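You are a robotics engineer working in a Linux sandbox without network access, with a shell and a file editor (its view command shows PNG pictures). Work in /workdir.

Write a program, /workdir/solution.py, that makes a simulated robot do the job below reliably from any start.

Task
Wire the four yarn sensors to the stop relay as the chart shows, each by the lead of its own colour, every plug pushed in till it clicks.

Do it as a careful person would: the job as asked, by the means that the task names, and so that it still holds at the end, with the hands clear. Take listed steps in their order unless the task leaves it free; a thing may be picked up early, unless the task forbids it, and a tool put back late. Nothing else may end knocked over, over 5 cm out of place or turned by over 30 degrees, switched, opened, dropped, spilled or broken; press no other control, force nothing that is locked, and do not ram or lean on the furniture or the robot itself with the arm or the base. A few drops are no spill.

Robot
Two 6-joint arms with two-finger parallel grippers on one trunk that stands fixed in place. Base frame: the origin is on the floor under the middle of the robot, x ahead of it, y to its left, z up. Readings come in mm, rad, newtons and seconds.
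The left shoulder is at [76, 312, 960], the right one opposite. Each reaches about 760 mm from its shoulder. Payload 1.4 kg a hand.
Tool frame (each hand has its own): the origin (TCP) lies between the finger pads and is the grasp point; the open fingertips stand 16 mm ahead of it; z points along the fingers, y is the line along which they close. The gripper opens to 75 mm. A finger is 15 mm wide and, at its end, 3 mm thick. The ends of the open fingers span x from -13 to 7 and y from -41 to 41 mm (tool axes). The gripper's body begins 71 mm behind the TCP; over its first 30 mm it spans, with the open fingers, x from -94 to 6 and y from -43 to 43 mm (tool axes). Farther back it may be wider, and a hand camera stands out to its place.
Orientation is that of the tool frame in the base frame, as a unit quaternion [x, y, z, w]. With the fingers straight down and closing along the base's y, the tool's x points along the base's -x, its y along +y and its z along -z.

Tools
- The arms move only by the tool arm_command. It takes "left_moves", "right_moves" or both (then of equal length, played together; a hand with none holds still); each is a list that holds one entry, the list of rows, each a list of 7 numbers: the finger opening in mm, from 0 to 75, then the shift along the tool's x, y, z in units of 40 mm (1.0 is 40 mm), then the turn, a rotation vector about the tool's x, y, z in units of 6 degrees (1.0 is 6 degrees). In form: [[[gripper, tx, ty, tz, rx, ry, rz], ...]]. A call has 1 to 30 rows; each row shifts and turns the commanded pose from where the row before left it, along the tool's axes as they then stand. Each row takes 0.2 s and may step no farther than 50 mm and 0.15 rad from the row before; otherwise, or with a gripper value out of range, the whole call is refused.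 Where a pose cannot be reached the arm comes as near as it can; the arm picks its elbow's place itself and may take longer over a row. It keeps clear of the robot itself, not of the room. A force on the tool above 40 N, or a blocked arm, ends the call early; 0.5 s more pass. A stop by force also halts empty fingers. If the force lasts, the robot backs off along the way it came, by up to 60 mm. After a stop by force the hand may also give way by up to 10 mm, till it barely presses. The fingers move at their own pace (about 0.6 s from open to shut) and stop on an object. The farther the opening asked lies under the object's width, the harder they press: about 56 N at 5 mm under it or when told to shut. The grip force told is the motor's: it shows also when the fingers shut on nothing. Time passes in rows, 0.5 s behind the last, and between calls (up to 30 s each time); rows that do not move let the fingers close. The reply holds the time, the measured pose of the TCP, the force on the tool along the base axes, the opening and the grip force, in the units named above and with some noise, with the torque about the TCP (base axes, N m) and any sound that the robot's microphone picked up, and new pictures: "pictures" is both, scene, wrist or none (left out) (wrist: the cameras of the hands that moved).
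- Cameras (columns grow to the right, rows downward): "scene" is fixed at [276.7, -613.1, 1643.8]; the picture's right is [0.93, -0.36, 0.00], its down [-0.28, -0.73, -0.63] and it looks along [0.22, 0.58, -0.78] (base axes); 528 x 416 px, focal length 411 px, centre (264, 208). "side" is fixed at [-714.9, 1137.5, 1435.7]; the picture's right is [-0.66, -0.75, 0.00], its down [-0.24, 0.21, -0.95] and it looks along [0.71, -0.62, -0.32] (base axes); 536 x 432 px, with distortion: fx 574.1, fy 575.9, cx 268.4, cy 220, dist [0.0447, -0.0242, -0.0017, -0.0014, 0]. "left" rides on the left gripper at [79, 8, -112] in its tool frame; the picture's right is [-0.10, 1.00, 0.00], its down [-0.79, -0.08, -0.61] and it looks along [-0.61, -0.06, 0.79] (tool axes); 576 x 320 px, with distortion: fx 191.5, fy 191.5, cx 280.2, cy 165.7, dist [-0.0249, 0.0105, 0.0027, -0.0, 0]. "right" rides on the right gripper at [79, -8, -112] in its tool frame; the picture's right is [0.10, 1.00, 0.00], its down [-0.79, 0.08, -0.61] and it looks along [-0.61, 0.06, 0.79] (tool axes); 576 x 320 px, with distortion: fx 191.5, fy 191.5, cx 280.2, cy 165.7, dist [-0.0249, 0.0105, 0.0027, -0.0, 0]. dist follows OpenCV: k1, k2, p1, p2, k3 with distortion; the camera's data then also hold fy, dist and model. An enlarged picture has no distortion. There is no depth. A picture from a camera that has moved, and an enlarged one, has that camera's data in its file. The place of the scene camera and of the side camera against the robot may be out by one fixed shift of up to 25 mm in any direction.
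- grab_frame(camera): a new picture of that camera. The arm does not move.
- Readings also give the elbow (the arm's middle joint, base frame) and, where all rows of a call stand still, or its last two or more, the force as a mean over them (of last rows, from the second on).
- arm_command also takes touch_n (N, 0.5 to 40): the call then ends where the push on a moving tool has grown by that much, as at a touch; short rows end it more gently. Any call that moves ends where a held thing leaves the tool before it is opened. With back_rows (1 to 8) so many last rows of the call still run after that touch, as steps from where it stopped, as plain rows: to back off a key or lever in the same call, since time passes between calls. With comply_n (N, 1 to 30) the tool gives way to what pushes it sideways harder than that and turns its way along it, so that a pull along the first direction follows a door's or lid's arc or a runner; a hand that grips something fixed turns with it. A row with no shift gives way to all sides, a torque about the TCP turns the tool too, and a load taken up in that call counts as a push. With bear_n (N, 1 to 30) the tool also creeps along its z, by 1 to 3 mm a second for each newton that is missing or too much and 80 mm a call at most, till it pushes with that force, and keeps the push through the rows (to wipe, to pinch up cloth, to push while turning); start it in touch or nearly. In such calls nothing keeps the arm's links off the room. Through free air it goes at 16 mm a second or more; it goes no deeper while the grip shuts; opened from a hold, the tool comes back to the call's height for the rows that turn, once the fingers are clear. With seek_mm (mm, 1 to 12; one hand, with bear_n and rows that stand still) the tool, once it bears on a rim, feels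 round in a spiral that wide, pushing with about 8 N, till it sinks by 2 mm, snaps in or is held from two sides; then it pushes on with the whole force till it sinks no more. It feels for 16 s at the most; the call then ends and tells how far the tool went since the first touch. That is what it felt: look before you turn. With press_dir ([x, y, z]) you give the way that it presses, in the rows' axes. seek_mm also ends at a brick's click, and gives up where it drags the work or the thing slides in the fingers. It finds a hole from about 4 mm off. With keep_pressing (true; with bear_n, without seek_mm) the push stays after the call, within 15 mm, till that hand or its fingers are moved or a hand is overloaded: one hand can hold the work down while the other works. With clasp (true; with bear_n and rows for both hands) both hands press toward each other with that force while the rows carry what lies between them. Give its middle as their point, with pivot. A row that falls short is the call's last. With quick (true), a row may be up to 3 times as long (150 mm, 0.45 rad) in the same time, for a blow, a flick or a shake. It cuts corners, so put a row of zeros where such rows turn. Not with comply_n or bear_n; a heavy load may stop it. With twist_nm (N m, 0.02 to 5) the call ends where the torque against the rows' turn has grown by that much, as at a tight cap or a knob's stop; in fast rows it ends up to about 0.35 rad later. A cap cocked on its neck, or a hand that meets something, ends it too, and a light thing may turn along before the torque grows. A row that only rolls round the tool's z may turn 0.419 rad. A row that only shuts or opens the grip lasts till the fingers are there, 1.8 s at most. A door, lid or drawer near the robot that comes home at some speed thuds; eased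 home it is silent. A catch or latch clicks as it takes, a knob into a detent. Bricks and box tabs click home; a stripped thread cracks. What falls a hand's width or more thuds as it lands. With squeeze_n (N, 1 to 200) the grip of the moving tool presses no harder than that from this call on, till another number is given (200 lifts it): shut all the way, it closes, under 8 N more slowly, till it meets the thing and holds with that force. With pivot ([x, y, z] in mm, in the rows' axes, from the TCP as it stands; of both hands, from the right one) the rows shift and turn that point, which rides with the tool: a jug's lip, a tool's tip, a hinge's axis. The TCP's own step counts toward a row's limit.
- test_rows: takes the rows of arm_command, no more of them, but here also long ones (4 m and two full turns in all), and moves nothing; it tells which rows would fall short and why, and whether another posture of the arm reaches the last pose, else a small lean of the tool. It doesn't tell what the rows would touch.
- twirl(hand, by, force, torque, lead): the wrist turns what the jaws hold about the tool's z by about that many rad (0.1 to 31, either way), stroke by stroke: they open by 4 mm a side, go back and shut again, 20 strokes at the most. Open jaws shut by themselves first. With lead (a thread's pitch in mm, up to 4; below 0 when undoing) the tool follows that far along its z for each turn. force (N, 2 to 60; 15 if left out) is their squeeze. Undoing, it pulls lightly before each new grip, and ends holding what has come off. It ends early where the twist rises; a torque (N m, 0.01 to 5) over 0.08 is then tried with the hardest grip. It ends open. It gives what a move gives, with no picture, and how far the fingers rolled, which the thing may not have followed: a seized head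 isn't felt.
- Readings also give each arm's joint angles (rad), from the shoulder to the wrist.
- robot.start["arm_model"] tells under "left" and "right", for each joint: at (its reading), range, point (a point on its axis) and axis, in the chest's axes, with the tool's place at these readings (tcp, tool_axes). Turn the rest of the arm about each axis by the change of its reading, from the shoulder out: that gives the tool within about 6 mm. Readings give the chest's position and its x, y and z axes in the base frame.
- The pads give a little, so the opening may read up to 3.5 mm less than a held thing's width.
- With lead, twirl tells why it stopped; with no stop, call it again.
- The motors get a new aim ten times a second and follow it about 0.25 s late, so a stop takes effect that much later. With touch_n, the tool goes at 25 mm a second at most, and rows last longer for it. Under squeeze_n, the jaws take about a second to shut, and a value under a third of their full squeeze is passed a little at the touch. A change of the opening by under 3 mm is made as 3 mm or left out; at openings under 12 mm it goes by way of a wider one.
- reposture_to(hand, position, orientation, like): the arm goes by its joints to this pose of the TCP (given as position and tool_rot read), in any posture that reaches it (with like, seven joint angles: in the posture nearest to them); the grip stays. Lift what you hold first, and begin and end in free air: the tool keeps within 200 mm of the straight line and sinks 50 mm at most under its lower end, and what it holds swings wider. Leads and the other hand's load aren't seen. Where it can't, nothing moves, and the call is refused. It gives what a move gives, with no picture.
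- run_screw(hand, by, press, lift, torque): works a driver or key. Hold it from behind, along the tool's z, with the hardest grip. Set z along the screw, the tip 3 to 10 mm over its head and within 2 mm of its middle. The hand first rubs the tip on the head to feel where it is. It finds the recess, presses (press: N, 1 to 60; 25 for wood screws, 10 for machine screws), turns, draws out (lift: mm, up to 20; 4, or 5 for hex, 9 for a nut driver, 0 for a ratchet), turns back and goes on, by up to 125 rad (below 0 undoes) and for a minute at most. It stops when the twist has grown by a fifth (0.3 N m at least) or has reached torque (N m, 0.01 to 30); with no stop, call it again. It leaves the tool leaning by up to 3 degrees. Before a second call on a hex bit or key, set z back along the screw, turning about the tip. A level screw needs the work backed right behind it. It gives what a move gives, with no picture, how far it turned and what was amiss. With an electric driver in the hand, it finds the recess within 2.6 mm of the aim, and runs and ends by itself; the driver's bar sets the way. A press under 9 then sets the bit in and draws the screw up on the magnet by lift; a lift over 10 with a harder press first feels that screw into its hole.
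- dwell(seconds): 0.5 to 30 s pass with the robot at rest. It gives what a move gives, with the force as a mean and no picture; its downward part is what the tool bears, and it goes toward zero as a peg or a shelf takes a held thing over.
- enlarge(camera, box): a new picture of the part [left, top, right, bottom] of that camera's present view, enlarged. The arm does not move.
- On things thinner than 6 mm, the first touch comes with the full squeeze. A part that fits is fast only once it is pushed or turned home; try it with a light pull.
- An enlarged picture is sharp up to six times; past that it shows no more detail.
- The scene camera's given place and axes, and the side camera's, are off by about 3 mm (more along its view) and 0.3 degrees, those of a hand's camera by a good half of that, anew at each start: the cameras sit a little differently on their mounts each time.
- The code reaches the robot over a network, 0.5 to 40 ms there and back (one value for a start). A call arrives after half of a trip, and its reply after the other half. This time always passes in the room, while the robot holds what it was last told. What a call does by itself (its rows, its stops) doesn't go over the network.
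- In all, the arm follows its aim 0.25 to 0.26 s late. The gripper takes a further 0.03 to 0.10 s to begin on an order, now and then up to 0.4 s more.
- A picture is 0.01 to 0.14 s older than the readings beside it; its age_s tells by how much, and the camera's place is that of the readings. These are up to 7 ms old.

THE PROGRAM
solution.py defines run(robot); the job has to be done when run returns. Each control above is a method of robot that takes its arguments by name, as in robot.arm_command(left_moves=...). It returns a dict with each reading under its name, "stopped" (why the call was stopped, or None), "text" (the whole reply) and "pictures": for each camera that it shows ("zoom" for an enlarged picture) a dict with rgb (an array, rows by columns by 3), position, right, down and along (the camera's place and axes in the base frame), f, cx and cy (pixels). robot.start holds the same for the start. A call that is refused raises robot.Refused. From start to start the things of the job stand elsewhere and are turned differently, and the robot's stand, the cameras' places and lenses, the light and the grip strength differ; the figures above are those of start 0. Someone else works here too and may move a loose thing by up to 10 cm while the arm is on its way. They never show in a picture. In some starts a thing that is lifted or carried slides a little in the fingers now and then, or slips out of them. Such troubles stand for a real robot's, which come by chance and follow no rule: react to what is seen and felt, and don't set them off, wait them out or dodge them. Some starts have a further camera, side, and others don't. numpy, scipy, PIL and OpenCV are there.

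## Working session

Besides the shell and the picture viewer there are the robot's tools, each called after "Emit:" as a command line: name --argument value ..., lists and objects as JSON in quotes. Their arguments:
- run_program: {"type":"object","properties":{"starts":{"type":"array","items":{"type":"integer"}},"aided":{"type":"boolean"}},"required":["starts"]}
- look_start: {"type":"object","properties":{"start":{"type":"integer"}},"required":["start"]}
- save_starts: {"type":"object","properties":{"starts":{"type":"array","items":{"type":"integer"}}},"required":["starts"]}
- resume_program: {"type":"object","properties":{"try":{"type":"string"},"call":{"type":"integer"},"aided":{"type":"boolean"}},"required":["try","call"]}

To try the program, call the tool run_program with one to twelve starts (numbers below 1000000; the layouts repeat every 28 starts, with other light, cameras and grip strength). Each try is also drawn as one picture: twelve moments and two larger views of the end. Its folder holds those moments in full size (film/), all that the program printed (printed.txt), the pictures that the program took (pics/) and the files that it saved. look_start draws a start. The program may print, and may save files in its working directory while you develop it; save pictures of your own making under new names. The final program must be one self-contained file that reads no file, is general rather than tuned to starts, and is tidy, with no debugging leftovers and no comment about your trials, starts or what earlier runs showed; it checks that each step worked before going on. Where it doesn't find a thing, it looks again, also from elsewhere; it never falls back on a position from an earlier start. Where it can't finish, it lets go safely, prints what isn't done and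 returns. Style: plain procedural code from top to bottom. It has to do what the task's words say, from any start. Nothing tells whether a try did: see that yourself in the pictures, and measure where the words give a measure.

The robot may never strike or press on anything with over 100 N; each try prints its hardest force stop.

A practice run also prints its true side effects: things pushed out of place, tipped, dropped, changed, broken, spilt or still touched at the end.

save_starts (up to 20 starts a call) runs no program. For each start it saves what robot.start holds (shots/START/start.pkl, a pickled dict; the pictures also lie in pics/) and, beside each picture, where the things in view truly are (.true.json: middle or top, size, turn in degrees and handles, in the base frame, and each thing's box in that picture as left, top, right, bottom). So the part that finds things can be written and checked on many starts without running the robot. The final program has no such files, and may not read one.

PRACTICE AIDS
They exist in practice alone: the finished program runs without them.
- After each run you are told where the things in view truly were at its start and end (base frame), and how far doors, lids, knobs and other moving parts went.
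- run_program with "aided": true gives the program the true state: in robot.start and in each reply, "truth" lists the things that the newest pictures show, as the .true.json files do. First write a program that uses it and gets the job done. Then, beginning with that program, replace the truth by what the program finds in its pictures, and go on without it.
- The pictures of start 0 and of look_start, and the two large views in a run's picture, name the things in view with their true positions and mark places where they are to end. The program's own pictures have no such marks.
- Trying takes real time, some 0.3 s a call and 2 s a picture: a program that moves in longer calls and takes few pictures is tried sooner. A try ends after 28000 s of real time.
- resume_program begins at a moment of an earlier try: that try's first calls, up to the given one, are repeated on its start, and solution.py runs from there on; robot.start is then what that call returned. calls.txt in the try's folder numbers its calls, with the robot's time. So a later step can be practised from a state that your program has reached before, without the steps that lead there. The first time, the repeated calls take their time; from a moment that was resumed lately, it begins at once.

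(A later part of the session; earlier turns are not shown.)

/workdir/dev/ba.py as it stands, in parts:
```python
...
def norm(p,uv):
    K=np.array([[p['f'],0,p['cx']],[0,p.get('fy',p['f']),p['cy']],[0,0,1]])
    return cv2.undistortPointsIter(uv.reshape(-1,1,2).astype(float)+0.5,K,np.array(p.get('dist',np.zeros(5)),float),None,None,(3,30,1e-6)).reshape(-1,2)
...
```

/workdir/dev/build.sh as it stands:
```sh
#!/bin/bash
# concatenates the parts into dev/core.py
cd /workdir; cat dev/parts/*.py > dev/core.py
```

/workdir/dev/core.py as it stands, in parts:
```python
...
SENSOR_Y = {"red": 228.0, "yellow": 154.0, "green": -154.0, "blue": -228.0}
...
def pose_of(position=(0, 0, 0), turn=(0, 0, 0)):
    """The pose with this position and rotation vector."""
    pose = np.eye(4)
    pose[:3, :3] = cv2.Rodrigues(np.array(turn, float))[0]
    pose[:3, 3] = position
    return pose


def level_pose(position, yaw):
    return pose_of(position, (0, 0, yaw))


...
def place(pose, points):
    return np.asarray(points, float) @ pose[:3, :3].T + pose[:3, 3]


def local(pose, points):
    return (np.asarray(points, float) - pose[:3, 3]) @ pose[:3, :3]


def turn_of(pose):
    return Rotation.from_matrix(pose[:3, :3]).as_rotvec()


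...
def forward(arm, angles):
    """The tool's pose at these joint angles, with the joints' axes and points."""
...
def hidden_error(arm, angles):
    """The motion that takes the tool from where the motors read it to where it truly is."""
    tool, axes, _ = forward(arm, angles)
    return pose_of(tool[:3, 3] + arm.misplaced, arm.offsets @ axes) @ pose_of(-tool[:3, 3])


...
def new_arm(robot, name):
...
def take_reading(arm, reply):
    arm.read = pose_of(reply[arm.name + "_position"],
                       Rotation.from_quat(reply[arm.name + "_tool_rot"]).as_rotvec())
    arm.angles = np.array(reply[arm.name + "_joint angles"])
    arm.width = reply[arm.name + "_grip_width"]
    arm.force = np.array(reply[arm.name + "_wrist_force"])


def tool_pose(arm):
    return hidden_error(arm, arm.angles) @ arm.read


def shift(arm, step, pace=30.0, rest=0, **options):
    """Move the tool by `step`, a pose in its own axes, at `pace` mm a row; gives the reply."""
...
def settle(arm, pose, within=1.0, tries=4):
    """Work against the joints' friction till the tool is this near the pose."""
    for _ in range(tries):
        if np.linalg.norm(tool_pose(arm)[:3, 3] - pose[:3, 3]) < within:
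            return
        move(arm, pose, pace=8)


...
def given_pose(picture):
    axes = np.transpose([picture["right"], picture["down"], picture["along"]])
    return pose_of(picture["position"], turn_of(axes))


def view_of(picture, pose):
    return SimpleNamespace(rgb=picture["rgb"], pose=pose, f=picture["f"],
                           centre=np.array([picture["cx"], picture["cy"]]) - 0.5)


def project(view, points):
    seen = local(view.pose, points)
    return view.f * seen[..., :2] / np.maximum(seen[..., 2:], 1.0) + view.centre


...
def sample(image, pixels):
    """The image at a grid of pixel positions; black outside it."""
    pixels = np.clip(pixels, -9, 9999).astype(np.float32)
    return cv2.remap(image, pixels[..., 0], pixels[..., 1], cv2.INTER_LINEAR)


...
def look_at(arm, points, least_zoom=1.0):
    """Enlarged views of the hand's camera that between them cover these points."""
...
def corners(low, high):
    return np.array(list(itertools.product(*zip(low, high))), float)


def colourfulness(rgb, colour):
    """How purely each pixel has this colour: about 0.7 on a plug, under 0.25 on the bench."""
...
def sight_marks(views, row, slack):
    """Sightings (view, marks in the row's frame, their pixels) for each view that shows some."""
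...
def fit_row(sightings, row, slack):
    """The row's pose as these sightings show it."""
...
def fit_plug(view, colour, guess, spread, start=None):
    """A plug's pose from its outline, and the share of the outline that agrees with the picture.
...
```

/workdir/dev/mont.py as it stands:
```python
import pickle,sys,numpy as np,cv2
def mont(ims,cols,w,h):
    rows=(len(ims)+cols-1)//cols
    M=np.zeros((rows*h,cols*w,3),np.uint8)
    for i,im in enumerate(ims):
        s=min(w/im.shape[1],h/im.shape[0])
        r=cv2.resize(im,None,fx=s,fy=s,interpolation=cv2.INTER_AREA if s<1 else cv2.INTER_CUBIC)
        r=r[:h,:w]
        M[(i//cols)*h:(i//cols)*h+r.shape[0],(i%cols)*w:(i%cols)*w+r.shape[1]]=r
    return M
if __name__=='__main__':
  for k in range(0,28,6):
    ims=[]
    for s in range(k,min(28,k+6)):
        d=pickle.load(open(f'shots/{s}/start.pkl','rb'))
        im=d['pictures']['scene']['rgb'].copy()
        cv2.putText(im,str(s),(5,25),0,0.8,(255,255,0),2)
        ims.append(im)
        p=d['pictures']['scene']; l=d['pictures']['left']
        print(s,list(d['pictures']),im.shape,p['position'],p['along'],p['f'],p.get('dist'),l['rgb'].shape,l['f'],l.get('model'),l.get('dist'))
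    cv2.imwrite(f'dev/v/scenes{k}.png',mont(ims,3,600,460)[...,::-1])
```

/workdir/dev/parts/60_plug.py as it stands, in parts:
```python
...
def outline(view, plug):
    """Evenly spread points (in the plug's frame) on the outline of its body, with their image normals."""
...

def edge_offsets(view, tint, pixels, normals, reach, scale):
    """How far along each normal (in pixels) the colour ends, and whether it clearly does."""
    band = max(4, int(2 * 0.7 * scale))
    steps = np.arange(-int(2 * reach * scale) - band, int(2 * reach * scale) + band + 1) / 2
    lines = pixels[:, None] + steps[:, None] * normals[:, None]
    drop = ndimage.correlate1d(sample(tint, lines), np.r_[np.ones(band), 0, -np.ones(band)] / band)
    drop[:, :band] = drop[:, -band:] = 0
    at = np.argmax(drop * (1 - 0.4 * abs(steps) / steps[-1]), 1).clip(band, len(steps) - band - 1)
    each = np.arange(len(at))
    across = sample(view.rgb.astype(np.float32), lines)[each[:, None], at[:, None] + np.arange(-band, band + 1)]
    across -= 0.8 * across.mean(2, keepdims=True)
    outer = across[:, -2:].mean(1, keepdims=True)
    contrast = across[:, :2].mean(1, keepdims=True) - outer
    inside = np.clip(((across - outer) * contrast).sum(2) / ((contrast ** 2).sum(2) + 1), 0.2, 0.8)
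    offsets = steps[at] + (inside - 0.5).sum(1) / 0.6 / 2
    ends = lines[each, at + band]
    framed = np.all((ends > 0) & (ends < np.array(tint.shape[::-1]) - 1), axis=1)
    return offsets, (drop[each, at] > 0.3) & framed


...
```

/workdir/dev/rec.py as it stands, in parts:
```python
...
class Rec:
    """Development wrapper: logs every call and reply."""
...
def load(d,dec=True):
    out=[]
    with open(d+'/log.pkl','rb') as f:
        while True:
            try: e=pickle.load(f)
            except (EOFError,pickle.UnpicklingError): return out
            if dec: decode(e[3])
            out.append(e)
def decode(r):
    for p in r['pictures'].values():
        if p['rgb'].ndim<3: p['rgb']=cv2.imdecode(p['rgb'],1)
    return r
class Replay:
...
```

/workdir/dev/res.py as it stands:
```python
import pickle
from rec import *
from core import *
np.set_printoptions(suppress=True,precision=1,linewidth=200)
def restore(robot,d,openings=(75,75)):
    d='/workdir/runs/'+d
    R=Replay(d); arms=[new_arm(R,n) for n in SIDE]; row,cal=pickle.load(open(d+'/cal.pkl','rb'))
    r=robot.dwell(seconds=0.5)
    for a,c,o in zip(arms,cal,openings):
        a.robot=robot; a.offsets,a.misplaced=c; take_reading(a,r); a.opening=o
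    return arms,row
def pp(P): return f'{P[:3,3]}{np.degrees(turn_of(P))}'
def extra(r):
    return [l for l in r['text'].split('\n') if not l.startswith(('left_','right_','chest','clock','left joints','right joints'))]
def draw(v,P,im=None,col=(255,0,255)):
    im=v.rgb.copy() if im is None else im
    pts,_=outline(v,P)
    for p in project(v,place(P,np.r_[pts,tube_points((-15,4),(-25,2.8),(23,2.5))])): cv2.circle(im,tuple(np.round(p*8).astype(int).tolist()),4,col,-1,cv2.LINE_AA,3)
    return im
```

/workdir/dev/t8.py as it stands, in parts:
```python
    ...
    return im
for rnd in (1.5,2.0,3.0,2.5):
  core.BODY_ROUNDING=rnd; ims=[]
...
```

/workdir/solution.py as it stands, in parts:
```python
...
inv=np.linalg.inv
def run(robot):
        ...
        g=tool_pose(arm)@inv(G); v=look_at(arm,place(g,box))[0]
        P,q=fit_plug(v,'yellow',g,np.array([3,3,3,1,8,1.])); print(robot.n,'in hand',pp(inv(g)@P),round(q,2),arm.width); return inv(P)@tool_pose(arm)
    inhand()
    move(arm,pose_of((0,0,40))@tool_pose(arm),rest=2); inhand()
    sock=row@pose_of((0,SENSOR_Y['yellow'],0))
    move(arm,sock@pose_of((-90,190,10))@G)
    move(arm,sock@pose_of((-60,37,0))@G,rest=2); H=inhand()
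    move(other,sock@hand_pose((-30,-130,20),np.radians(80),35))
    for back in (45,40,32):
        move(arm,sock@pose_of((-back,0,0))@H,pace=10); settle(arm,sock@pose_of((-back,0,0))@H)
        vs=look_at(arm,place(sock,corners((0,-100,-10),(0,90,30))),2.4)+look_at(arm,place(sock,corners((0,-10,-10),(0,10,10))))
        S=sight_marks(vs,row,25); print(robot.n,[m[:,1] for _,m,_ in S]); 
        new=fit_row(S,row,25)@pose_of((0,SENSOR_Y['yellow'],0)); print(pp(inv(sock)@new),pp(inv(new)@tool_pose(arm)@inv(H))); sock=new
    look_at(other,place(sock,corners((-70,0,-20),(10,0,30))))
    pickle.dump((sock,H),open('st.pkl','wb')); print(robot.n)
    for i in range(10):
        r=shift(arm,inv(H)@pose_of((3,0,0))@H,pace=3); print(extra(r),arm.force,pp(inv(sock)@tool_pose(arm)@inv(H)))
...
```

View /workdir/dev/v/a.png

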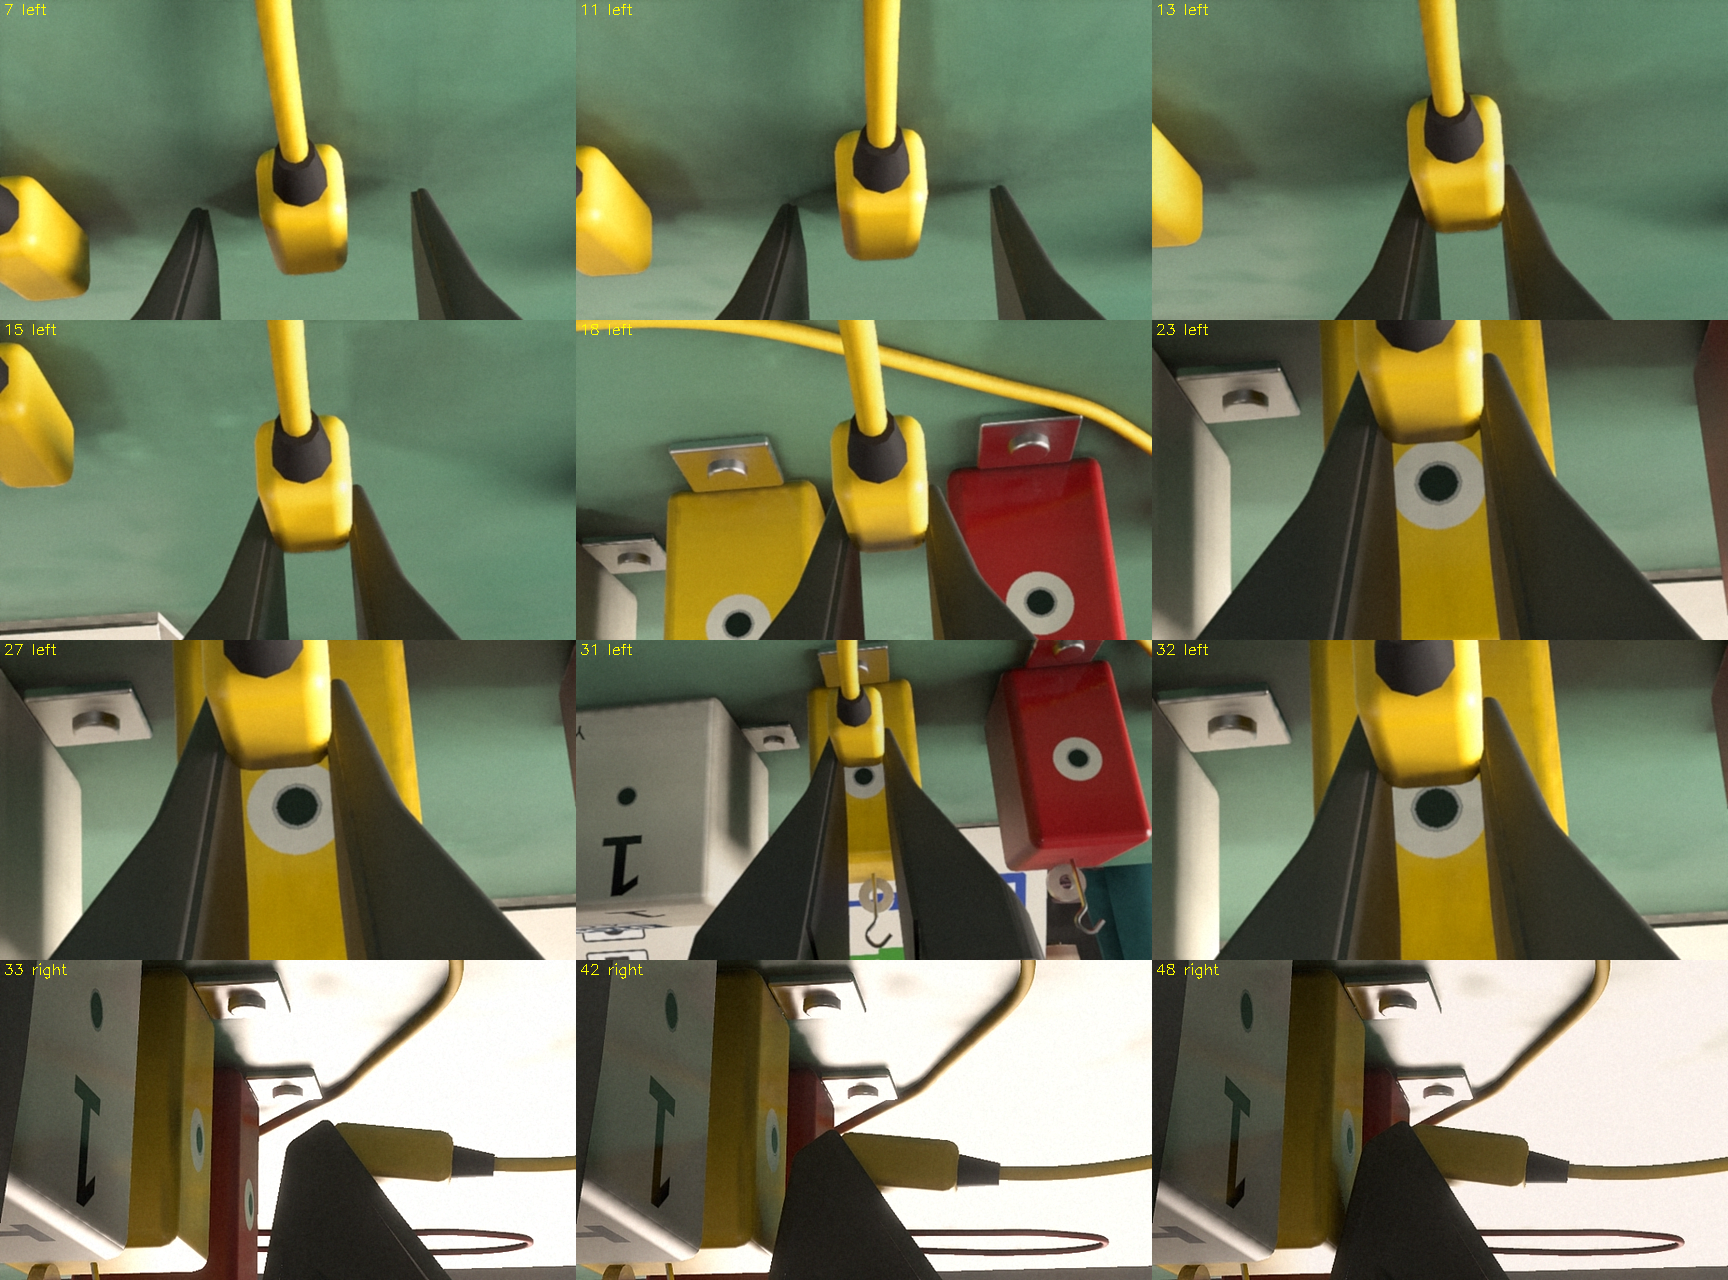

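```bash
cd /workdir; cat > dev/t10.py <<'E'
from res import *
import core
from mont import mont
def views(run,ns,base='009_start3',name='left'):
    d='/workdir/runs/'+base; arm=new_arm(Replay(d),name); row,cal=pickle.load(open(d+'/cal.pkl','rb')); arm.offsets,arm.misplaced=cal[name=='right']
    out={}
    for n,k,kw,r in load('/workdir/runs/'+run,False):
        if name+'_position' in r: take_reading(arm,r)
        if n in ns:
            p=decode(r)['pictures']['zoom']; out[n]=(view_of(p,hidden_error(arm,arm.angles)@given_pose(p)),tool_pose(arm),arm.width)
    return out
if __name__=='__main__':
    V=views('012_start3',[2,7,11]); plug=level_pose((557,361,746.5),np.radians(-7)); ims=[]
    eo=core.edge_offsets
    def spy(view,tint,pixels,normals,reach,scale):
        o,c=eo(view,tint,pixels,normals,reach,scale); im=view.rgb.copy()
        for p,n,a,k in zip(pixels,normals,o,c):
            cv2.line(im,tuple(p.astype(int).tolist()),tuple((p+a*n*k).astype(int).tolist()),(255,0,255) if k else (0,0,255),1)
        ims.append(im[:,150:450]); return o,c
    core.edge_offsets=spy
    for n in (2,7):
        plug,q=fit_plug(V[n][0],'yellow',plug,np.array([10,10,10,3,3,10.])); print(pp(plug),q)
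    cv2.imwrite('dev/v/a.png',mont(ims,6,300,320)[...,::-1])
E
python3 dev/t10.py
```

```text
[573.  358.7 736.6][ 0.7 -5.5 -6.4] 0.9117647058823529
[575.3 357.7 738.8][-0.7 -7.  -3. ] 0.594059405940594
```

View /workdir/dev/v/a.png

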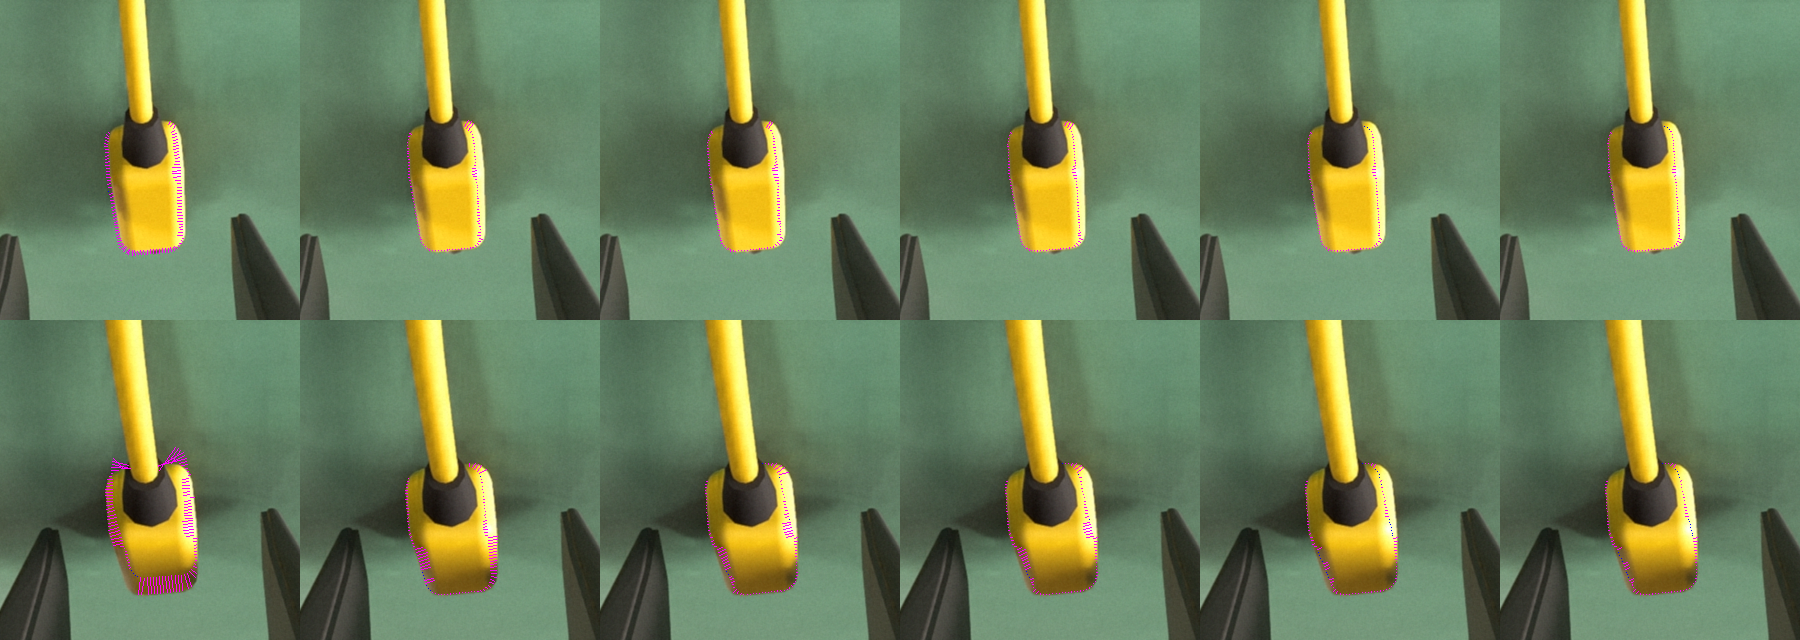

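```bash
cd /workdir; python3 - <<'E'
import re
s=open('dev/parts/60_plug.py').read()
i=s.index('def edge_offsets'); 
s=s[:i]+'''def edge_offsets(rgb, colour, pixels, normals, reach, scale):
    """How far along each normal (in pixels) the colour ends in a sharp edge, and how clear that edge is."""
    band = max(4, int(2 * 1.6 * scale))
    steps = np.arange(-int(2 * reach * scale) - band, int(2 * reach * scale) + band + 1) / 2
    lines = pixels[:, None] + steps[:, None] * normals[:, None]
    across = sample(rgb, lines)
    tint = np.clip((colourfulness(across, colour) - 0.15) / 0.35, 0, 1)
    inner = ndimage.maximum_filter1d(tint, band, origin=(band - 1) // 2)
    outer = np.roll(ndimage.uniform_filter1d(tint, band // 2), -band // 4 - 3, axis=1)
    change = np.linalg.norm(np.gradient(np.sqrt(across + 20), axis=1), axis=2)
    clarity = change * np.clip(inner - outer, 0, 0.4) / 0.4 * (1 - 0.3 * abs(steps) / steps[-1])
    at = band + np.argmax(clarity[:, band:-band], axis=1)
    each, near = np.arange(len(at)), at[:, None] + np.arange(-3, 4)
    weights = np.maximum(change[each[:, None], near] - 0.6 * change[each, at, None], 0) + 1e-6
    ends = lines[each, at + 4]
    framed = np.all((ends > 1) & (ends < np.array(rgb.shape[1::-1]) - 2), axis=1)
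    return np.average(steps[near], 1, weights), (clarity[each, at] > 0.1) & framed


def fit_plug(view, colour, guess, spread, start=None):
    """A plug's pose from its outline, and the share of the outline that agrees with the picture.

    `spread` tells how far off the guess may be along (mm) and about (degrees) the plug's axes.
    """
    rgb = cv2.GaussianBlur(view.rgb.astype(np.float32), (0, 0), 0.9)
    scale = view.f / local(view.pose, guess[:3, 3])[2]
    spread = np.r_[spread[:3], np.radians(spread[3:])]
    change = np.zeros(6) if start is None else np.r_[local(guess, start), 0, 0, 0] / spread

    def moved(change):
        return guess @ pose_of(*(change * spread).reshape(2, 3))

    for reach in (5.0, 4.0, 2.5, 1.5, 0.8, 0.8):
        points, normals = outline(view, moved(change))
        if len(points) < 30:
            return guess, 0.0
        pixels = project(view, place(moved(change), points))
        offsets, clear = edge_offsets(rgb, colour, pixels, normals, reach, scale)
        usual = max(0.1 * reach * scale, 0.4)

        def gaps(change):
            return ((project(view, place(moved(change), points)) - pixels) * normals).sum(1) - offsets

        def misses(change):
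            gap = gaps(change)[clear] / usual
            return np.r_[0.6 * np.sign(gap) * np.sqrt(np.log1p(gap ** 2)), change]

        change = least_squares(misses, change, max_nfev=15).x
    return moved(change), np.mean(clear & (abs(gaps(change)) < max(0.3 * scale, 1.2)))
'''
open('dev/parts/60_plug.py','w').write(s)
E
bash dev/build.sh; python3 dev/t10.py; sed -i 's/(1.5,2.0,3.0,2.5)/(2.5,2.9,3.2)/' dev/t8.py; python3 dev/t8.py
```

```text
[ 0.15  0.33 -0.    0.33  0.33 -0.34 -2.62] [-2.    3.37 -0.33]
2.5 30 1.53 [-3.8  3.7  0. ] fit [-4.07  2.13 -2.8 ] [ 0.58  2.02 -0.61] 0.94 0.28 0.05
2.5 33 1.55 [-3.39  4.39  0.  ] fit [-2.84  2.94 -2.82] [ 0.51  1.83 -0.48] 1.0 0.27 0.04
2.5 36 1.56 [-1.42  4.95  0.  ] fit [-2.16  4.21 -2.87] [ 1.53  1.9  -0.06] 0.99 0.26 0.05
2.5 38 1.39 [5.38 5.74 0.  ] fit [-0.9   5.31 -0.15] [-0.21  3.64 -0.22] 0.99 0.39 0.05
2.9 30 1.52 [-4.76  3.58  0.  ] fit [-4.01  2.71 -1.59] [ 4.58  1.55 -0.41] 0.97 0.31 0.04
2.9 33 1.55 [-3.39  4.39  0.  ] fit [-3.44  4.26 -0.58] [ 2.34  3.4  -1.37] 0.99 0.31 0.05
2.9 36 1.57 [-1.42  4.95  0.  ] fit [-3.39  4.73 -0.11] [ 0.92  2.24 -0.11] 1.0 0.29 0.04
2.9 38 1.4 [5.5 4.8 0. ] fit [-1.79  5.32  0.24] [-0.22  2.5  -0.17] 1.0 0.39 0.06
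3.2 30 1.51 [-4.76  3.58  0.  ] fit [-3.98  3.4  -0.21] [ 7.28 -0.66  0.84] 1.0 0.27 0.04
3.2 33 1.54 [-3.39  4.39  0.  ] fit [-3.91  5.34  1.27] [ 3.59  3.76 -1.71] 0.98 0.28 0.05
3.2 36 1.57 [-1.42  4.95  0.  ] fit [-4.09  5.04  1.54] [ 0.83  2.   -0.11] 1.0 0.31 0.05
3.2 38 1.41 [5.5 4.8 0. ] fit [-2.5   5.33  0.56] [-0.14  1.42 -0.14] 1.0 0.4 0.05Traceback (most recent call last):
  File "/workdir/dev/t10.py", line 22, in <module>
    plug,q=fit_plug(V[n][0],'yellow',plug,np.array([10,10,10,3,3,10.])); print(pp(plug),q)
           ~~~~~~~~^^^^^^^^^^^^^^^^^^^^^^^^^^^^^^^^^^^^^^^^^^^^^^^^^^^^
  File "/workdir/dev/core.py", line 504, in fit_plug
    offsets, clear = edge_offsets(rgb, colour, pixels, normals, reach, scale)
                     ~~~~~~~~~~~~^^^^^^^^^^^^^^^^^^^^^^^^^^^^^^^^^^^^^^^^^^^^
  File "/workdir/dev/t10.py", line 16, in spy
    o,c=eo(view,tint,pixels,normals,reach,scale); im=view.rgb.copy()
                                                     ^^^^^^^^
AttributeError: 'numpy.ndarray' object has no attribute 'rgb'
```

```bash
cd /workdir; sed -i 's/im=view.rgb.copy()/im=view.astype(np.uint8)/' dev/t10.py; python3 dev/t10.py; python3 - <<'E'
s=open('/workdir/solution.py').read()
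s=s.replace("np.array([10,10,10,3,3,10.])","np.array([10,10,3,1,1,10.])").replace("(45,40,32)","(45,32)")
open('/workdir/solution.py','w').write(s)
E
```

```text
[556.  361.7 746.5][ 0.2  2.1 -7.2] 1.0
[558.2 360.6 745.7][-1.   1.5 -7.5] 1.0
```

Emit:
resume_program --try "009_start3" --call 38 --aided true

```text
start 3: the program ran to its end; ended at 74 s after 42 calls; force stops 0; side effects: sm yellow lead a is still touched; picture: runs/013_start3/film.png
truly, at the start (base frame, mm): red lead middle [487.0, 491.0, 742.0]; red plug middle [624.0, 486.0, 746.0], turned -102.0 degrees; red plug middle [614.0, 441.0, 746.0], turned -102.0 degrees; yellow lead middle [419.0, 351.0, 742.0]; yellow plug middle [557.0, 356.0, 746.0], turned -97.0 degrees; yellow plug middle [551.0, 311.0, 746.0], turned -97.0 degrees; green lead middle [572.0, -355.0, 743.0]; green plug middle [673.0, -263.0, 746.0], turned -58.0 degrees; green plug middle [698.0, -302.0, 746.0], turned -58.0 degrees; blue lead middle [456.0, -380.0, 742.0]; blue plug middle [590.0, -402.0, 746.0], turned -109.0 degrees; blue plug middle [575.0, -446.0, 746.0], turned -101.0 degrees
truly, at the end (base frame, mm): red lead middle [487.0, 491.0, 742.0]; red plug middle [624.0, 486.0, 746.0], turned -102.0 degrees; red plug middle [614.0, 441.0, 746.0], turned -102.0 degrees; yellow lead middle [410.0, 160.0, 747.0]; yellow plug middle [465.0, 155.0, 768.0], turned -92.0 degrees; yellow plug middle [524.0, 295.0, 746.0], turned -49.0 degrees; green lead middle [572.0, -355.0, 743.0]; green plug middle [673.0, -263.0, 746.0], turned -58.0 degrees; green plug middle [698.0, -302.0, 746.0], turned -58.0 degrees; blue lead middle [456.0, -380.0, 742.0]; blue plug middle [590.0, -402.0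, 746.0], turned -109.0 degrees; blue plug middle [575.0, -446.0, 746.0], turned -101.0 degrees; wiring chart middle [800.0, 69.0, 873.0], turned -94.0 degrees
5 [556.7 362.  746. ][-0.1  2.  -7. ] 0.99
[] [-2.3 -0.1  0. ] [ 1.1  0.  -1.4][ 0.1  0.3 -0.2]
[] [-1.1  0.   0.8] [-1.1  0.3 -0.4][-0.1 -0.1 -0. ]
[] [ 0.1  0.4 -0.5] [-1.8  0.2  0.1][ 0.  -0.4  0.1]
9 [557.8 360.9 745.7][-0.3  1.8 -7.2] 0.95 [-0.4 -1.1 -1.2][-0.3  0.2 -0.1]
[] 11.9 55.4 [-1.4 -0.7  0.8]
11 in hand [-0.7  1.6 -0.1][-0.   0.   0.4] 1.0 11.9
13 in hand [ 0.8  1.9 -1. ][ 0.7 -0.1  0.4] 0.98 11.9
16 in hand [-0.3  1.5 -0.1][0.6 0.3 0.8] 0.98 11.9
22 [array([228. ,  67.5, 154. ,  67.5])]
[ 2.7 -1.5 -1.5][-0.1 -0.  -0.1] [-47.5   0.9   0.8][0.2 0.2 0.3]
26 [array([154. , 228. ,  67.5,  67.5])]
[0.8 2.  0.4][0.  0.1 0.4] [-33.2  -1.7  -0.9][-0.1 -0.1 -0.4]
27
[] [-1.1  0.1  0.5] [-29.5  -2.   -0.1][-0.2 -0.4 -0.4]
[] [-1.6 -0.6  0.4] [-25.7  -1.8  -0.3][-0.1 -0.4 -0.4]
[] [-1.7  1.1 -0.3] [-24.7  -2.   -0.7][-0.1  0.1 -0.5]
[] [-3.9  0.7  2.6] [-24.5  -1.7  -0.6][-0.1  0.5 -0.5]
[] [-2.8  0.1  1.1] [-24.5  -1.1  -1.7][ 0.2  1.2 -0.7]
[] [-5.4  1.   2.8] [-24.3  -0.7  -2.7][ 0.2  1.7 -0.9]
[] [-5.1  0.   2.8] [-24.2  -0.6  -2.5][ 0.5  2.2 -0.8]
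[] [-5.7  1.6  3.6] [-24.   -0.5  -2.4][ 0.5  2.9 -1.1]
[] [-4.2  0.1  0.7] [-24.    1.1  -9.6][ 0.7  3.8 -1. ]
[] [-5.5  0.4  0.8] [-24.    1.5 -10.8][ 0.7  4.3 -1.1]
dict_keys(['stopped', 'text', 'clock', 'left_position', 'left_tool_rot', 'left_wrist_force', 'left_torque', 'left_grip_width', 'left_grip_force', 'left_joint angles', 'left_elbow', 'right_position', 'right_tool_rot', 'right_wrist_force', 'right_torque', 'right_grip_width', 'right_grip_force', 'right_joint angles', 'right_elbow', "left joints allow a turn about the tool's z of", 'chest position', 'chest axes', 'truth', 'pictures'])
```

```bash
cd /workdir; cat > dev/t11.py <<'E'
from res import *
import sys
np.set_printoptions(precision=3)
arm=new_arm(Replay('/workdir/runs/009_start3'),'left')
cmd=arm.read.copy(); X=[];Y=[]
def ik(pose,q):
    for _ in range(30):
        now,axes,points=forward(arm,q); miss=np.r_[pose[:3,3]-now[:3,3],200*turn_of(pose@np.linalg.inv(now))]
        J=np.r_[np.cross(axes,now[:3,3]-points).T,200*axes.T]; J[:,2]=0
        q=q+np.linalg.lstsq(J,miss,rcond=None)[0]
    return q
print(arm.model)
for run in ('009_start3','013_start3'):
  for n,k,kw,r in load('/workdir/runs/'+run,False):
    if k=='arm_command' and 'left_moves' in kw:
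        for row in kw['left_moves'][0]: cmd=cmd@pose_of(np.array(row[1:4])*40,np.radians(np.array(row[4:])*6))
        take_reading(arm,r)
        now,axes,points=forward(arm,arm.angles)
        tau=np.cross(axes,now[:3,3]-points)@arm.force/1000+axes@r['left_torque']
        dq=ik(cmd,arm.angles)-ik(arm.read,arm.angles)
        X.append(dq);Y.append(tau)
        if n>25 and run[1]=='1': print(n,dq[[0,1,3,4,5,6]],tau[[0,1,3,4,5,6]])
X=np.array(X);Y=np.array(Y)
for j in (0,1,3,4,5,6): print(j,np.polyfit(X[:,j],Y[:,j],1),np.corrcoef(X[:,j],Y[:,j])[0,1],'free dq range',X[:-10,j].min(),X[:-10,j].max())
E
python3 dev/t11.py
```

```text
{'at': [-0.58189, 0.08692, 0.0, 1.70327, 1.34041, 1.58127, -0.57962], 'range': [[-2.58309, 3.01942], [-1.53589, 2.05949], [0.0, 0.0], [0.03491, 3.05433], [-1.53589, 1.53589], [0.03491, 3.10669], [-2.05949, 2.05949]], 'point': [[60.0, 300.0, -40.9], [76.7, 311.0, 0.0], [76.7, 311.0, 0.0], [95.9, 323.6, 263.0], [306.5, 462.1, 268.3], [340.2, 484.3, 194.7], [307.3, 463.1, 159.0]], 'axis': [[0.0, 0.0, -1.0], [-0.5495, 0.8355, 0.0], [0.0, 0.0, 0.0], [-0.5495, 0.8355, 0.0], [-0.5495, 0.8355, 0.0], [0.8354, 0.5495, 0.0111], [-0.0035, -0.0149, 0.9999]], 'slides': [False, False, False, False, False, False, False], 'tcp': [263.8, 465.0, 27.8], 'tool_axes': [[-1.0, -0.0022, -0.0035], [-0.0022, 0.9999, 0.0149], [0.0035, 0.0149, -0.9999]]}
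28 [ -0.06  -25.162  50.468 -24.891   0.298   0.74 ] [ 0.134 -0.023  0.284  0.191 -0.045 -0.013]
29 [-0.061  1.296 -2.508  1.624  0.298  0.738] [ 0.436  0.011  0.349  0.206 -0.189  0.086]
31 [ -0.063  45.068 -64.883  20.218   0.302   0.735] [-0.217  0.463  0.88   0.482  0.097 -0.031]
32 [ -0.066  12.277 -26.028  14.145   0.304   0.73 ] [ 0.246 -0.502  0.727  0.543 -0.038  0.025]
34 [ -0.069   7.494 -14.888   7.774   0.307   0.729] [ 0.373 -0.057  0.688  0.446 -0.068 -0.028]
35 [ -0.071   3.295 -19.159  16.233   0.311   0.729] [ 0.345 -0.303  1.296  0.907 -0.083  0.012]
37 [ -0.075   1.287 -15.055  14.124   0.31    0.723] [ 0.744 -0.439  1.011  0.746 -0.219  0.011]
38 [ -0.077   6.66  -13.183   6.868   0.316   0.722] [ 0.176 -0.546  1.275  0.98   0.026 -0.06 ]
40 [-0.077 -2.898  6.042 -2.818  0.319  0.719] [ 0.54   0.397  1.372  0.838 -0.198  0.023]
41 [ -0.079 -11.431  22.918 -11.171   0.323   0.716] [ 0.62   0.627  1.907  1.176 -0.222 -0.008]
0 [0.008 0.055] 0.061145011824175366 free dq range -0.05905833252084447 12.519286677150301
1 [-0.     0.102] -0.025324355181312486 free dq range -744.412339265294 84.17283359432503
3 [0.    0.529] 0.01116048547596407 free dq range -157.84893591700964 1537.2928979399585
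4 [0.   0.37] 0.009073251693954445 free dq range -792.4683032873914 76.52416626912427
5 [-0.013 -0.005] -0.13710696886737841 free dq range -0.0037844995777844836 6.573853825643225
6 [-0.002  0.002] -0.07978302511455719 free dq range -0.006482410932586724 13.330130022515773
```

```bash
cd /workdir; python3 - <<'E'
s=open('dev/t11.py').read()
s=s.replace("print(arm.model)\n","").replace("for run in ('009_start3','013_start3'):","for run in ('013_start3',):").replace("    if k=='arm_command' and","    if k=='dwell': take_reading(arm,r); cmd=arm.read.copy()\n    if k=='arm_command' and").replace("n>25 and run[1]=='1'","1")
open('dev/t11.py','w').write(s)
E
python3 dev/t11.py
```

```text
3 [-0.001  0.019 -0.016  0.013 -0.001  0.001] [ 0.244  0.164  0.606  0.362 -0.051  0.038]
4 [-0.001  0.016 -0.012  0.008 -0.001  0.   ] [0.006 0.334 1.153 0.74  0.016 0.03 ]
6 [ 0.001  0.02  -0.014  0.     0.001 -0.001] [-0.119  0.444  0.862  0.51   0.073  0.017]
7 [ 0.001  0.021 -0.014  0.001 -0.001 -0.002] [-0.016 -0.141  0.21   0.202 -0.012 -0.037]
8 [ 0.002  0.022 -0.014  0.007  0.002 -0.001] [-0.181  0.209  0.084  0.009  0.048 -0.016]
10 [ 0.001  0.02  -0.011  0.004  0.001 -0.001] [ 0.251 -0.102  0.322  0.252 -0.09   0.039]
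12 [ 0.001  0.003 -0.007  0.002  0.003 -0.001] [-0.016  0.096  0.328  0.203  0.014 -0.004]
14 [ 0.007  0.008 -0.003 -0.001  0.011  0.009] [ 0.242 -0.072 -0.77  -0.424 -0.115 -0.033]
15 [ 0.004  0.018 -0.011  0.005  0.004  0.005] [-0.287 -0.19   0.084  0.071  0.148 -0.061]
18 [ 0.004  0.015 -0.012  0.006  0.001  0.004] [ 0.168  0.039  0.139  0.09  -0.065 -0.014]
19 [ 0.002  0.01  -0.007  0.003 -0.003  0.001] [-0.397  0.244  0.39   0.2    0.159 -0.062]
20 [ 0.001  0.006 -0.002 -0.001 -0.005 -0.002] [-0.303  0.328  0.356  0.149  0.1   -0.047]
23 [-0.002  0.016 -0.01   0.002 -0.005 -0.003] [ 0.108  0.154  0.595  0.374 -0.032  0.006]
24 [-0.002  0.017 -0.014  0.006 -0.004 -0.003] [ 0.14   1.076  1.193  0.552 -0.041 -0.063]
28 [-0.002  0.019 -0.016  0.011 -0.004 -0.002] [ 0.134 -0.023  0.284  0.191 -0.045 -0.013]
29 [-0.001  0.016 -0.012  0.01  -0.005 -0.002] [ 0.436  0.011  0.349  0.206 -0.189  0.086]
31 [-0.003  0.017 -0.011  0.    -0.003 -0.002] [-0.217  0.463  0.88   0.482  0.097 -0.031]
32 [-0.004  0.022 -0.017 -0.006 -0.001 -0.005] [ 0.246 -0.502  0.727  0.543 -0.038  0.025]
34 [-0.005  0.022 -0.016 -0.02   0.    -0.003] [ 0.373 -0.057  0.688  0.446 -0.068 -0.028]
35 [-0.005  0.024 -0.02  -0.025  0.004 -0.001] [ 0.345 -0.303  1.296  0.907 -0.083  0.012]
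37 [-0.008  0.027 -0.02  -0.04   0.002 -0.005] [ 0.744 -0.439  1.011  0.746 -0.219  0.011]
38 [-0.009  0.03  -0.02  -0.053  0.007 -0.003] [ 0.176 -0.546  1.275  0.98   0.026 -0.06 ]
40 [-0.007  0.013 -0.021 -0.052  0.009 -0.004] [ 0.54   0.397  1.372  0.838 -0.198  0.023]
41 [-0.008  0.015 -0.027 -0.055  0.012 -0.003] [ 0.62   0.627  1.907  1.176 -0.222 -0.008]
0 [-45.277   0.07 ] -0.6230257700599475 free dq range -0.0023188460994190696 0.006541042737333913
1 [-27.086   0.56 ] -0.45435401103549966 free dq range 0.0028391479319723745 0.022419229049117417
3 [-74.956  -0.382] -0.7628354187783435 free dq range -0.01633834625141195 -0.002282319381496478
4 [-12.347   0.32 ] -0.732878503280375 free dq range -0.0011373415066078252 0.013321046015540211
5 [-8.272 -0.025] -0.37699148671152877 free dq range -0.005369006350218752 0.010723240962740244
6 [-2.532 -0.011] -0.2150685958999149 free dq range -0.0029046434791955567 0.009290341836397653
```

```bash
cd /workdir; tail -3 runs/013_start3/calls.txt; cat > solution.py <<'E'
import sys,pickle
sys.path.insert(0,'/workdir/dev')
from res import *
inv=np.linalg.inv
def run(robot):
    robot=Rec(robot); arms,row=restore(robot,'009_start3',(0,75)); arm,other=arms
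    sock,H=pickle.load(open('/workdir/runs/013_start3/st.pkl','rb'))
    def rep(r): print(robot.n,r['clock'],extra(r),arm.force,pp(inv(sock)@tool_pose(arm)@inv(H)),arm.width)
    def see(): look_at(other,place(sock,corners((-70,0,-20),(10,0,30)))); look_at(arm,place(sock,corners((-50,-20,-15),(0,20,15))))
    print(pp(inv(sock)@tool_pose(arm)@inv(H)))
    rep(shift(arm,inv(H)@pose_of((6,0,0))@H,pace=3))
    rep(shift(arm,np.eye(4),rest=5,bear_n=25,seek_mm=4,press_dir=H[0,:3].tolist())); see()
    rep(shift(arm,np.eye(4),rest=25,bear_n=25,press_dir=H[0,:3].tolist())); see()
E

```

```text
78 73.0 s arm_command
79 73.9 s arm_command
80 73.9 s enlarge
```

Emit:
resume_program --try "013_start3" --call 65 --aided true

```text
start 3: the program ran to its end; ended at 84 s after 8 calls; force stops 0; side effects: sm yellow lead a is still touched; picture: runs/014_start3/film.png
truly, at the start (base frame, mm): red lead middle [487.0, 491.0, 742.0]; red plug middle [624.0, 486.0, 746.0], turned -102.0 degrees; red plug middle [614.0, 441.0, 746.0], turned -102.0 degrees; yellow lead middle [419.0, 351.0, 742.0]; yellow plug middle [557.0, 356.0, 746.0], turned -97.0 degrees; yellow plug middle [551.0, 311.0, 746.0], turned -97.0 degrees; green lead middle [572.0, -355.0, 743.0]; green plug middle [673.0, -263.0, 746.0], turned -58.0 degrees; green plug middle [698.0, -302.0, 746.0], turned -58.0 degrees; blue lead middle [456.0, -380.0, 742.0]; blue plug middle [590.0, -402.0, 746.0], turned -109.0 degrees; blue plug middle [575.0, -446.0, 746.0], turned -101.0 degrees
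truly, at the end (base frame, mm): red lead middle [487.0, 491.0, 742.0]; red plug middle [624.0, 486.0, 746.0], turned -102.0 degrees; red plug middle [614.0, 441.0, 746.0], turned -102.0 degrees; yellow lead middle [411.0, 158.0, 763.0]; yellow plug middle [462.0, 157.0, 792.0], turned -94.0 degrees; yellow plug middle [522.0, 294.0, 746.0], turned -48.0 degrees; green lead middle [572.0, -355.0, 743.0]; green plug middle [673.0, -263.0, 746.0], turned -58.0 degrees; green plug middle [698.0, -302.0, 746.0], turned -58.0 degrees; blue lead middle [456.0, -380.0, 742.0]; blue plug middle [590.0, -402.0, 746.0], turned -109.0 degrees; blue plug middle [575.0, -446.0, 746.0], turned -101.0 degrees; wiring chart middle [800.0, 69.0, 873.0], turned -94.0 degrees
[-32.7  -2.1  -0.8][-0.2 -0.1 -0.5]
2 66.4 [] [-2.   1.3 -0.6] [-26.1  -2.4  -0.8][-0.1 -0.4 -0.3] 11.9
3 78.9 ['the left tool went since the first touch: [4.7, 1.4, 7.2]'] [-11.   -0.3   3.2] [-19.9   2.4   5.3][ 1.  15.3 -3.3] 11.9
6 84.4 ['stops so far: 1', 'stopped in row 25 (left hand): the arm was blocked (hand on something outside); the commanded pose is now the measured one'] [ 1.5 -2.  -0.4] [-36.6   5.1  14.1][ 2.2 36.  -3.1] 11.9
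```

```bash
cd /workdir; cat > solution.py <<'E'
import sys,pickle
sys.path.insert(0,'/workdir/dev')
from res import *
inv=np.linalg.inv
K=np.array([80,80,80,80,11,11,11.])
def run(robot):
    robot=Rec(robot); arms,row=restore(robot,'009_start3',(0,75)); arm,other=arms
    sock,H=pickle.load(open('/workdir/runs/013_start3/st.pkl','rb'))
    def rep(r): print(robot.n,r['clock'],extra(r),arm.force,pp(inv(sock)@tool_pose(arm)@inv(H)),arm.width)
    def see(): look_at(other,place(sock,corners((-70,0,-20),(10,0,30)))); look_at(arm,place(sock,corners((-50,-20,-15),(0,20,15))))
    for i in range(4):
        settle(arm,sock@pose_of((-30,0,0))@H,0.5,2)
        vs=look_at(arm,place(sock,corners((0,-100,-10),(0,90,30))),2.4)+look_at(arm,place(sock,corners((0,-10,-10),(0,10,10))))
        S=sight_marks(vs,row,25)
        new=fit_row(S,row,25)@pose_of((0,SENSOR_Y['yellow'],0)); print(pp(inv(sock)@new),pp(inv(new)@tool_pose(arm)@inv(H))); sock=new
    rep(shift(arm,inv(H)@pose_of((6,0,0))@H,pace=3))
    rep(shift(arm,inv(H)@pose_of((4,0,0))@H,pace=3))
    rep(shift(arm,inv(H)@pose_of((4,0,0))@H,pace=3));see()
    q=arm.angles.copy(); now,axes,points=forward(arm,q)
    P=now@inv(H)
    give=np.cross(axes,P[:3,3]-points)@P[:3,0]/1000/K; print(give*100)
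    for F in range(2,32,2):
        new=forward(arm,q+give*F)[0]
        r=shift(arm,inv(now)@new,pace=6,rest=2); now=new; print(F,end=' '); rep(r)
        if F%10==0: see()
        if r['stopped']: break
    see()
E

```

```text
(no output)
```

Emit:
resume_program --try "013_start3" --call 65 --aided true

```text
start 3: the program ran to its end; ended at 97 s after 41 calls; force stops 0; side effects: sm yellow lead a is still touched; picture: runs/015_start3/film.png
truly, at the start (base frame, mm): red lead middle [487.0, 491.0, 742.0]; red plug middle [624.0, 486.0, 746.0], turned -102.0 degrees; red plug middle [614.0, 441.0, 746.0], turned -102.0 degrees; yellow lead middle [419.0, 351.0, 742.0]; yellow plug middle [557.0, 356.0, 746.0], turned -97.0 degrees; yellow plug middle [551.0, 311.0, 746.0], turned -97.0 degrees; green lead middle [572.0, -355.0, 743.0]; green plug middle [673.0, -263.0, 746.0], turned -58.0 degrees; green plug middle [698.0, -302.0, 746.0], turned -58.0 degrees; blue lead middle [456.0, -380.0, 742.0]; blue plug middle [590.0, -402.0, 746.0], turned -109.0 degrees; blue plug middle [575.0, -446.0, 746.0], turned -101.0 degrees
truly, at the end (base frame, mm): red lead middle [487.0, 491.0, 742.0]; red plug middle [624.0, 486.0, 746.0], turned -102.0 degrees; red plug middle [614.0, 441.0, 746.0], turned -102.0 degrees; yellow lead middle [407.0, 159.0, 749.0]; yellow plug middle [455.0, 153.0, 777.0], turned -92.0 degrees; yellow plug middle [523.0, 295.0, 746.0], turned -49.0 degrees; green lead middle [572.0, -355.0, 743.0]; green plug middle [673.0, -263.0, 746.0], turned -58.0 degrees; green plug middle [698.0, -302.0, 746.0], turned -58.0 degrees; blue plug middle [590.0, -402.0, 746.0], turned -109.0 degrees; blue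 plug middle [575.0, -446.0, 746.0], turned -101.0 degrees; wiring chart middle [800.0, 69.0, 873.0], turned -94.0 degrees
[-0.5 -0.6 -0. ][-0.  -0.1 -0.2] [-29.1  -0.2   0.9][0.1 0.3 0. ]
[-0.4 -1.3  0.2][ 0.   0.  -0.1] [-30.1   1.2  -2.5][ 0.1 -0.2  0.1]
[ 0.  -0.3  0.2][-0.   0.1  0. ] [-30.4   0.9  -0.9][ 0.1  0.2 -0.1]
[0.3 0.7 0.3][-0.1 -0.2 -0.1] [-29.6  -1.8  -0.4][-0.1  0.2 -0.1]
18 74.9 [] [-2.3  0.6 -0.4] [-24.1  -2.3   3.8][-0.4 -0.3  0.2] 11.9
19 75.8 [] [-1.5 -0.6 -0.3] [-24.2  -2.3   1.5][-0.4  0.6  0.1] 11.9
20 76.7 [] [-2.   0.5 -0.4] [-23.9  -2.    0. ][-0.2  1.5 -0.1] 11.9
[-0.2 -0.2  0.  -0.5 -2.   0.6 -0. ]
2 23 78.3 [] [-3.8 -0.4 -0.2] [-23.2  -2.    0. ][-0.1  1.7 -0.2] 11.9
4 24 79.9 [] [-4.8 -0.4  1.5] [-22.7  -1.9   0.2][-0.2  1.4 -0. ] 11.9
6 25 81.4 [] [-5.8 -0.2 -0.7] [-22.5  -1.9   0.6][-0.2  1.3 -0.1] 11.9
8 26 82.9 [] [-8.4 -0.2 -0.5] [-21.8  -1.7   0.7][-0.2  1.3 -0.1] 11.9
10 27 84.4 [] [-10.7  -0.1  -0.5] [-21.3  -1.7   1. ][-0.2  1.2 -0. ] 11.9
12 30 86.1 [] [-12.4  -1.1   0.6] [-20.8  -1.4   1.2][-0.2  0.9 -0.1] 11.9
14 31 87.6 [] [-14.5  -0.1  -0.6] [-20.3  -1.4   1.5][-0.3  0.9  0.1] 11.9
16 32 89.1 [] [-15.7  -0.1  -1. ] [-19.6  -1.4   1.9][-0.1  0.8  0. ] 11.9
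18 33 90.7 [] [-16.2  -1.   -1.9] [-19.   -1.4   2.2][-0.3  0.8  0.2] 11.9
20 34 92.2 [] [-19.   -1.6  -2.1] [-18.5  -0.9   2.5][-0.3  0.7  0.1] 11.9
22 37 93.8 [] [-19.2  -1.3  -1.7] [-18.2  -0.8   2.8][-0.4  0.7  0.1] 11.9
24 38 95.4 [] [-21.7  -0.4  -2.1] [-17.7  -0.5   3.1][-0.4  0.6  0.2] 11.9
26 39 96.6 ['stops so far: 1', 'stopped in row 4 (left hand): the arm was blocked; the commanded pose is now the measured one'] [-1.7  0.5 -0.5] [-40.3   2.   -4.8][ 0.2  5.6 -0.7] 11.9
```

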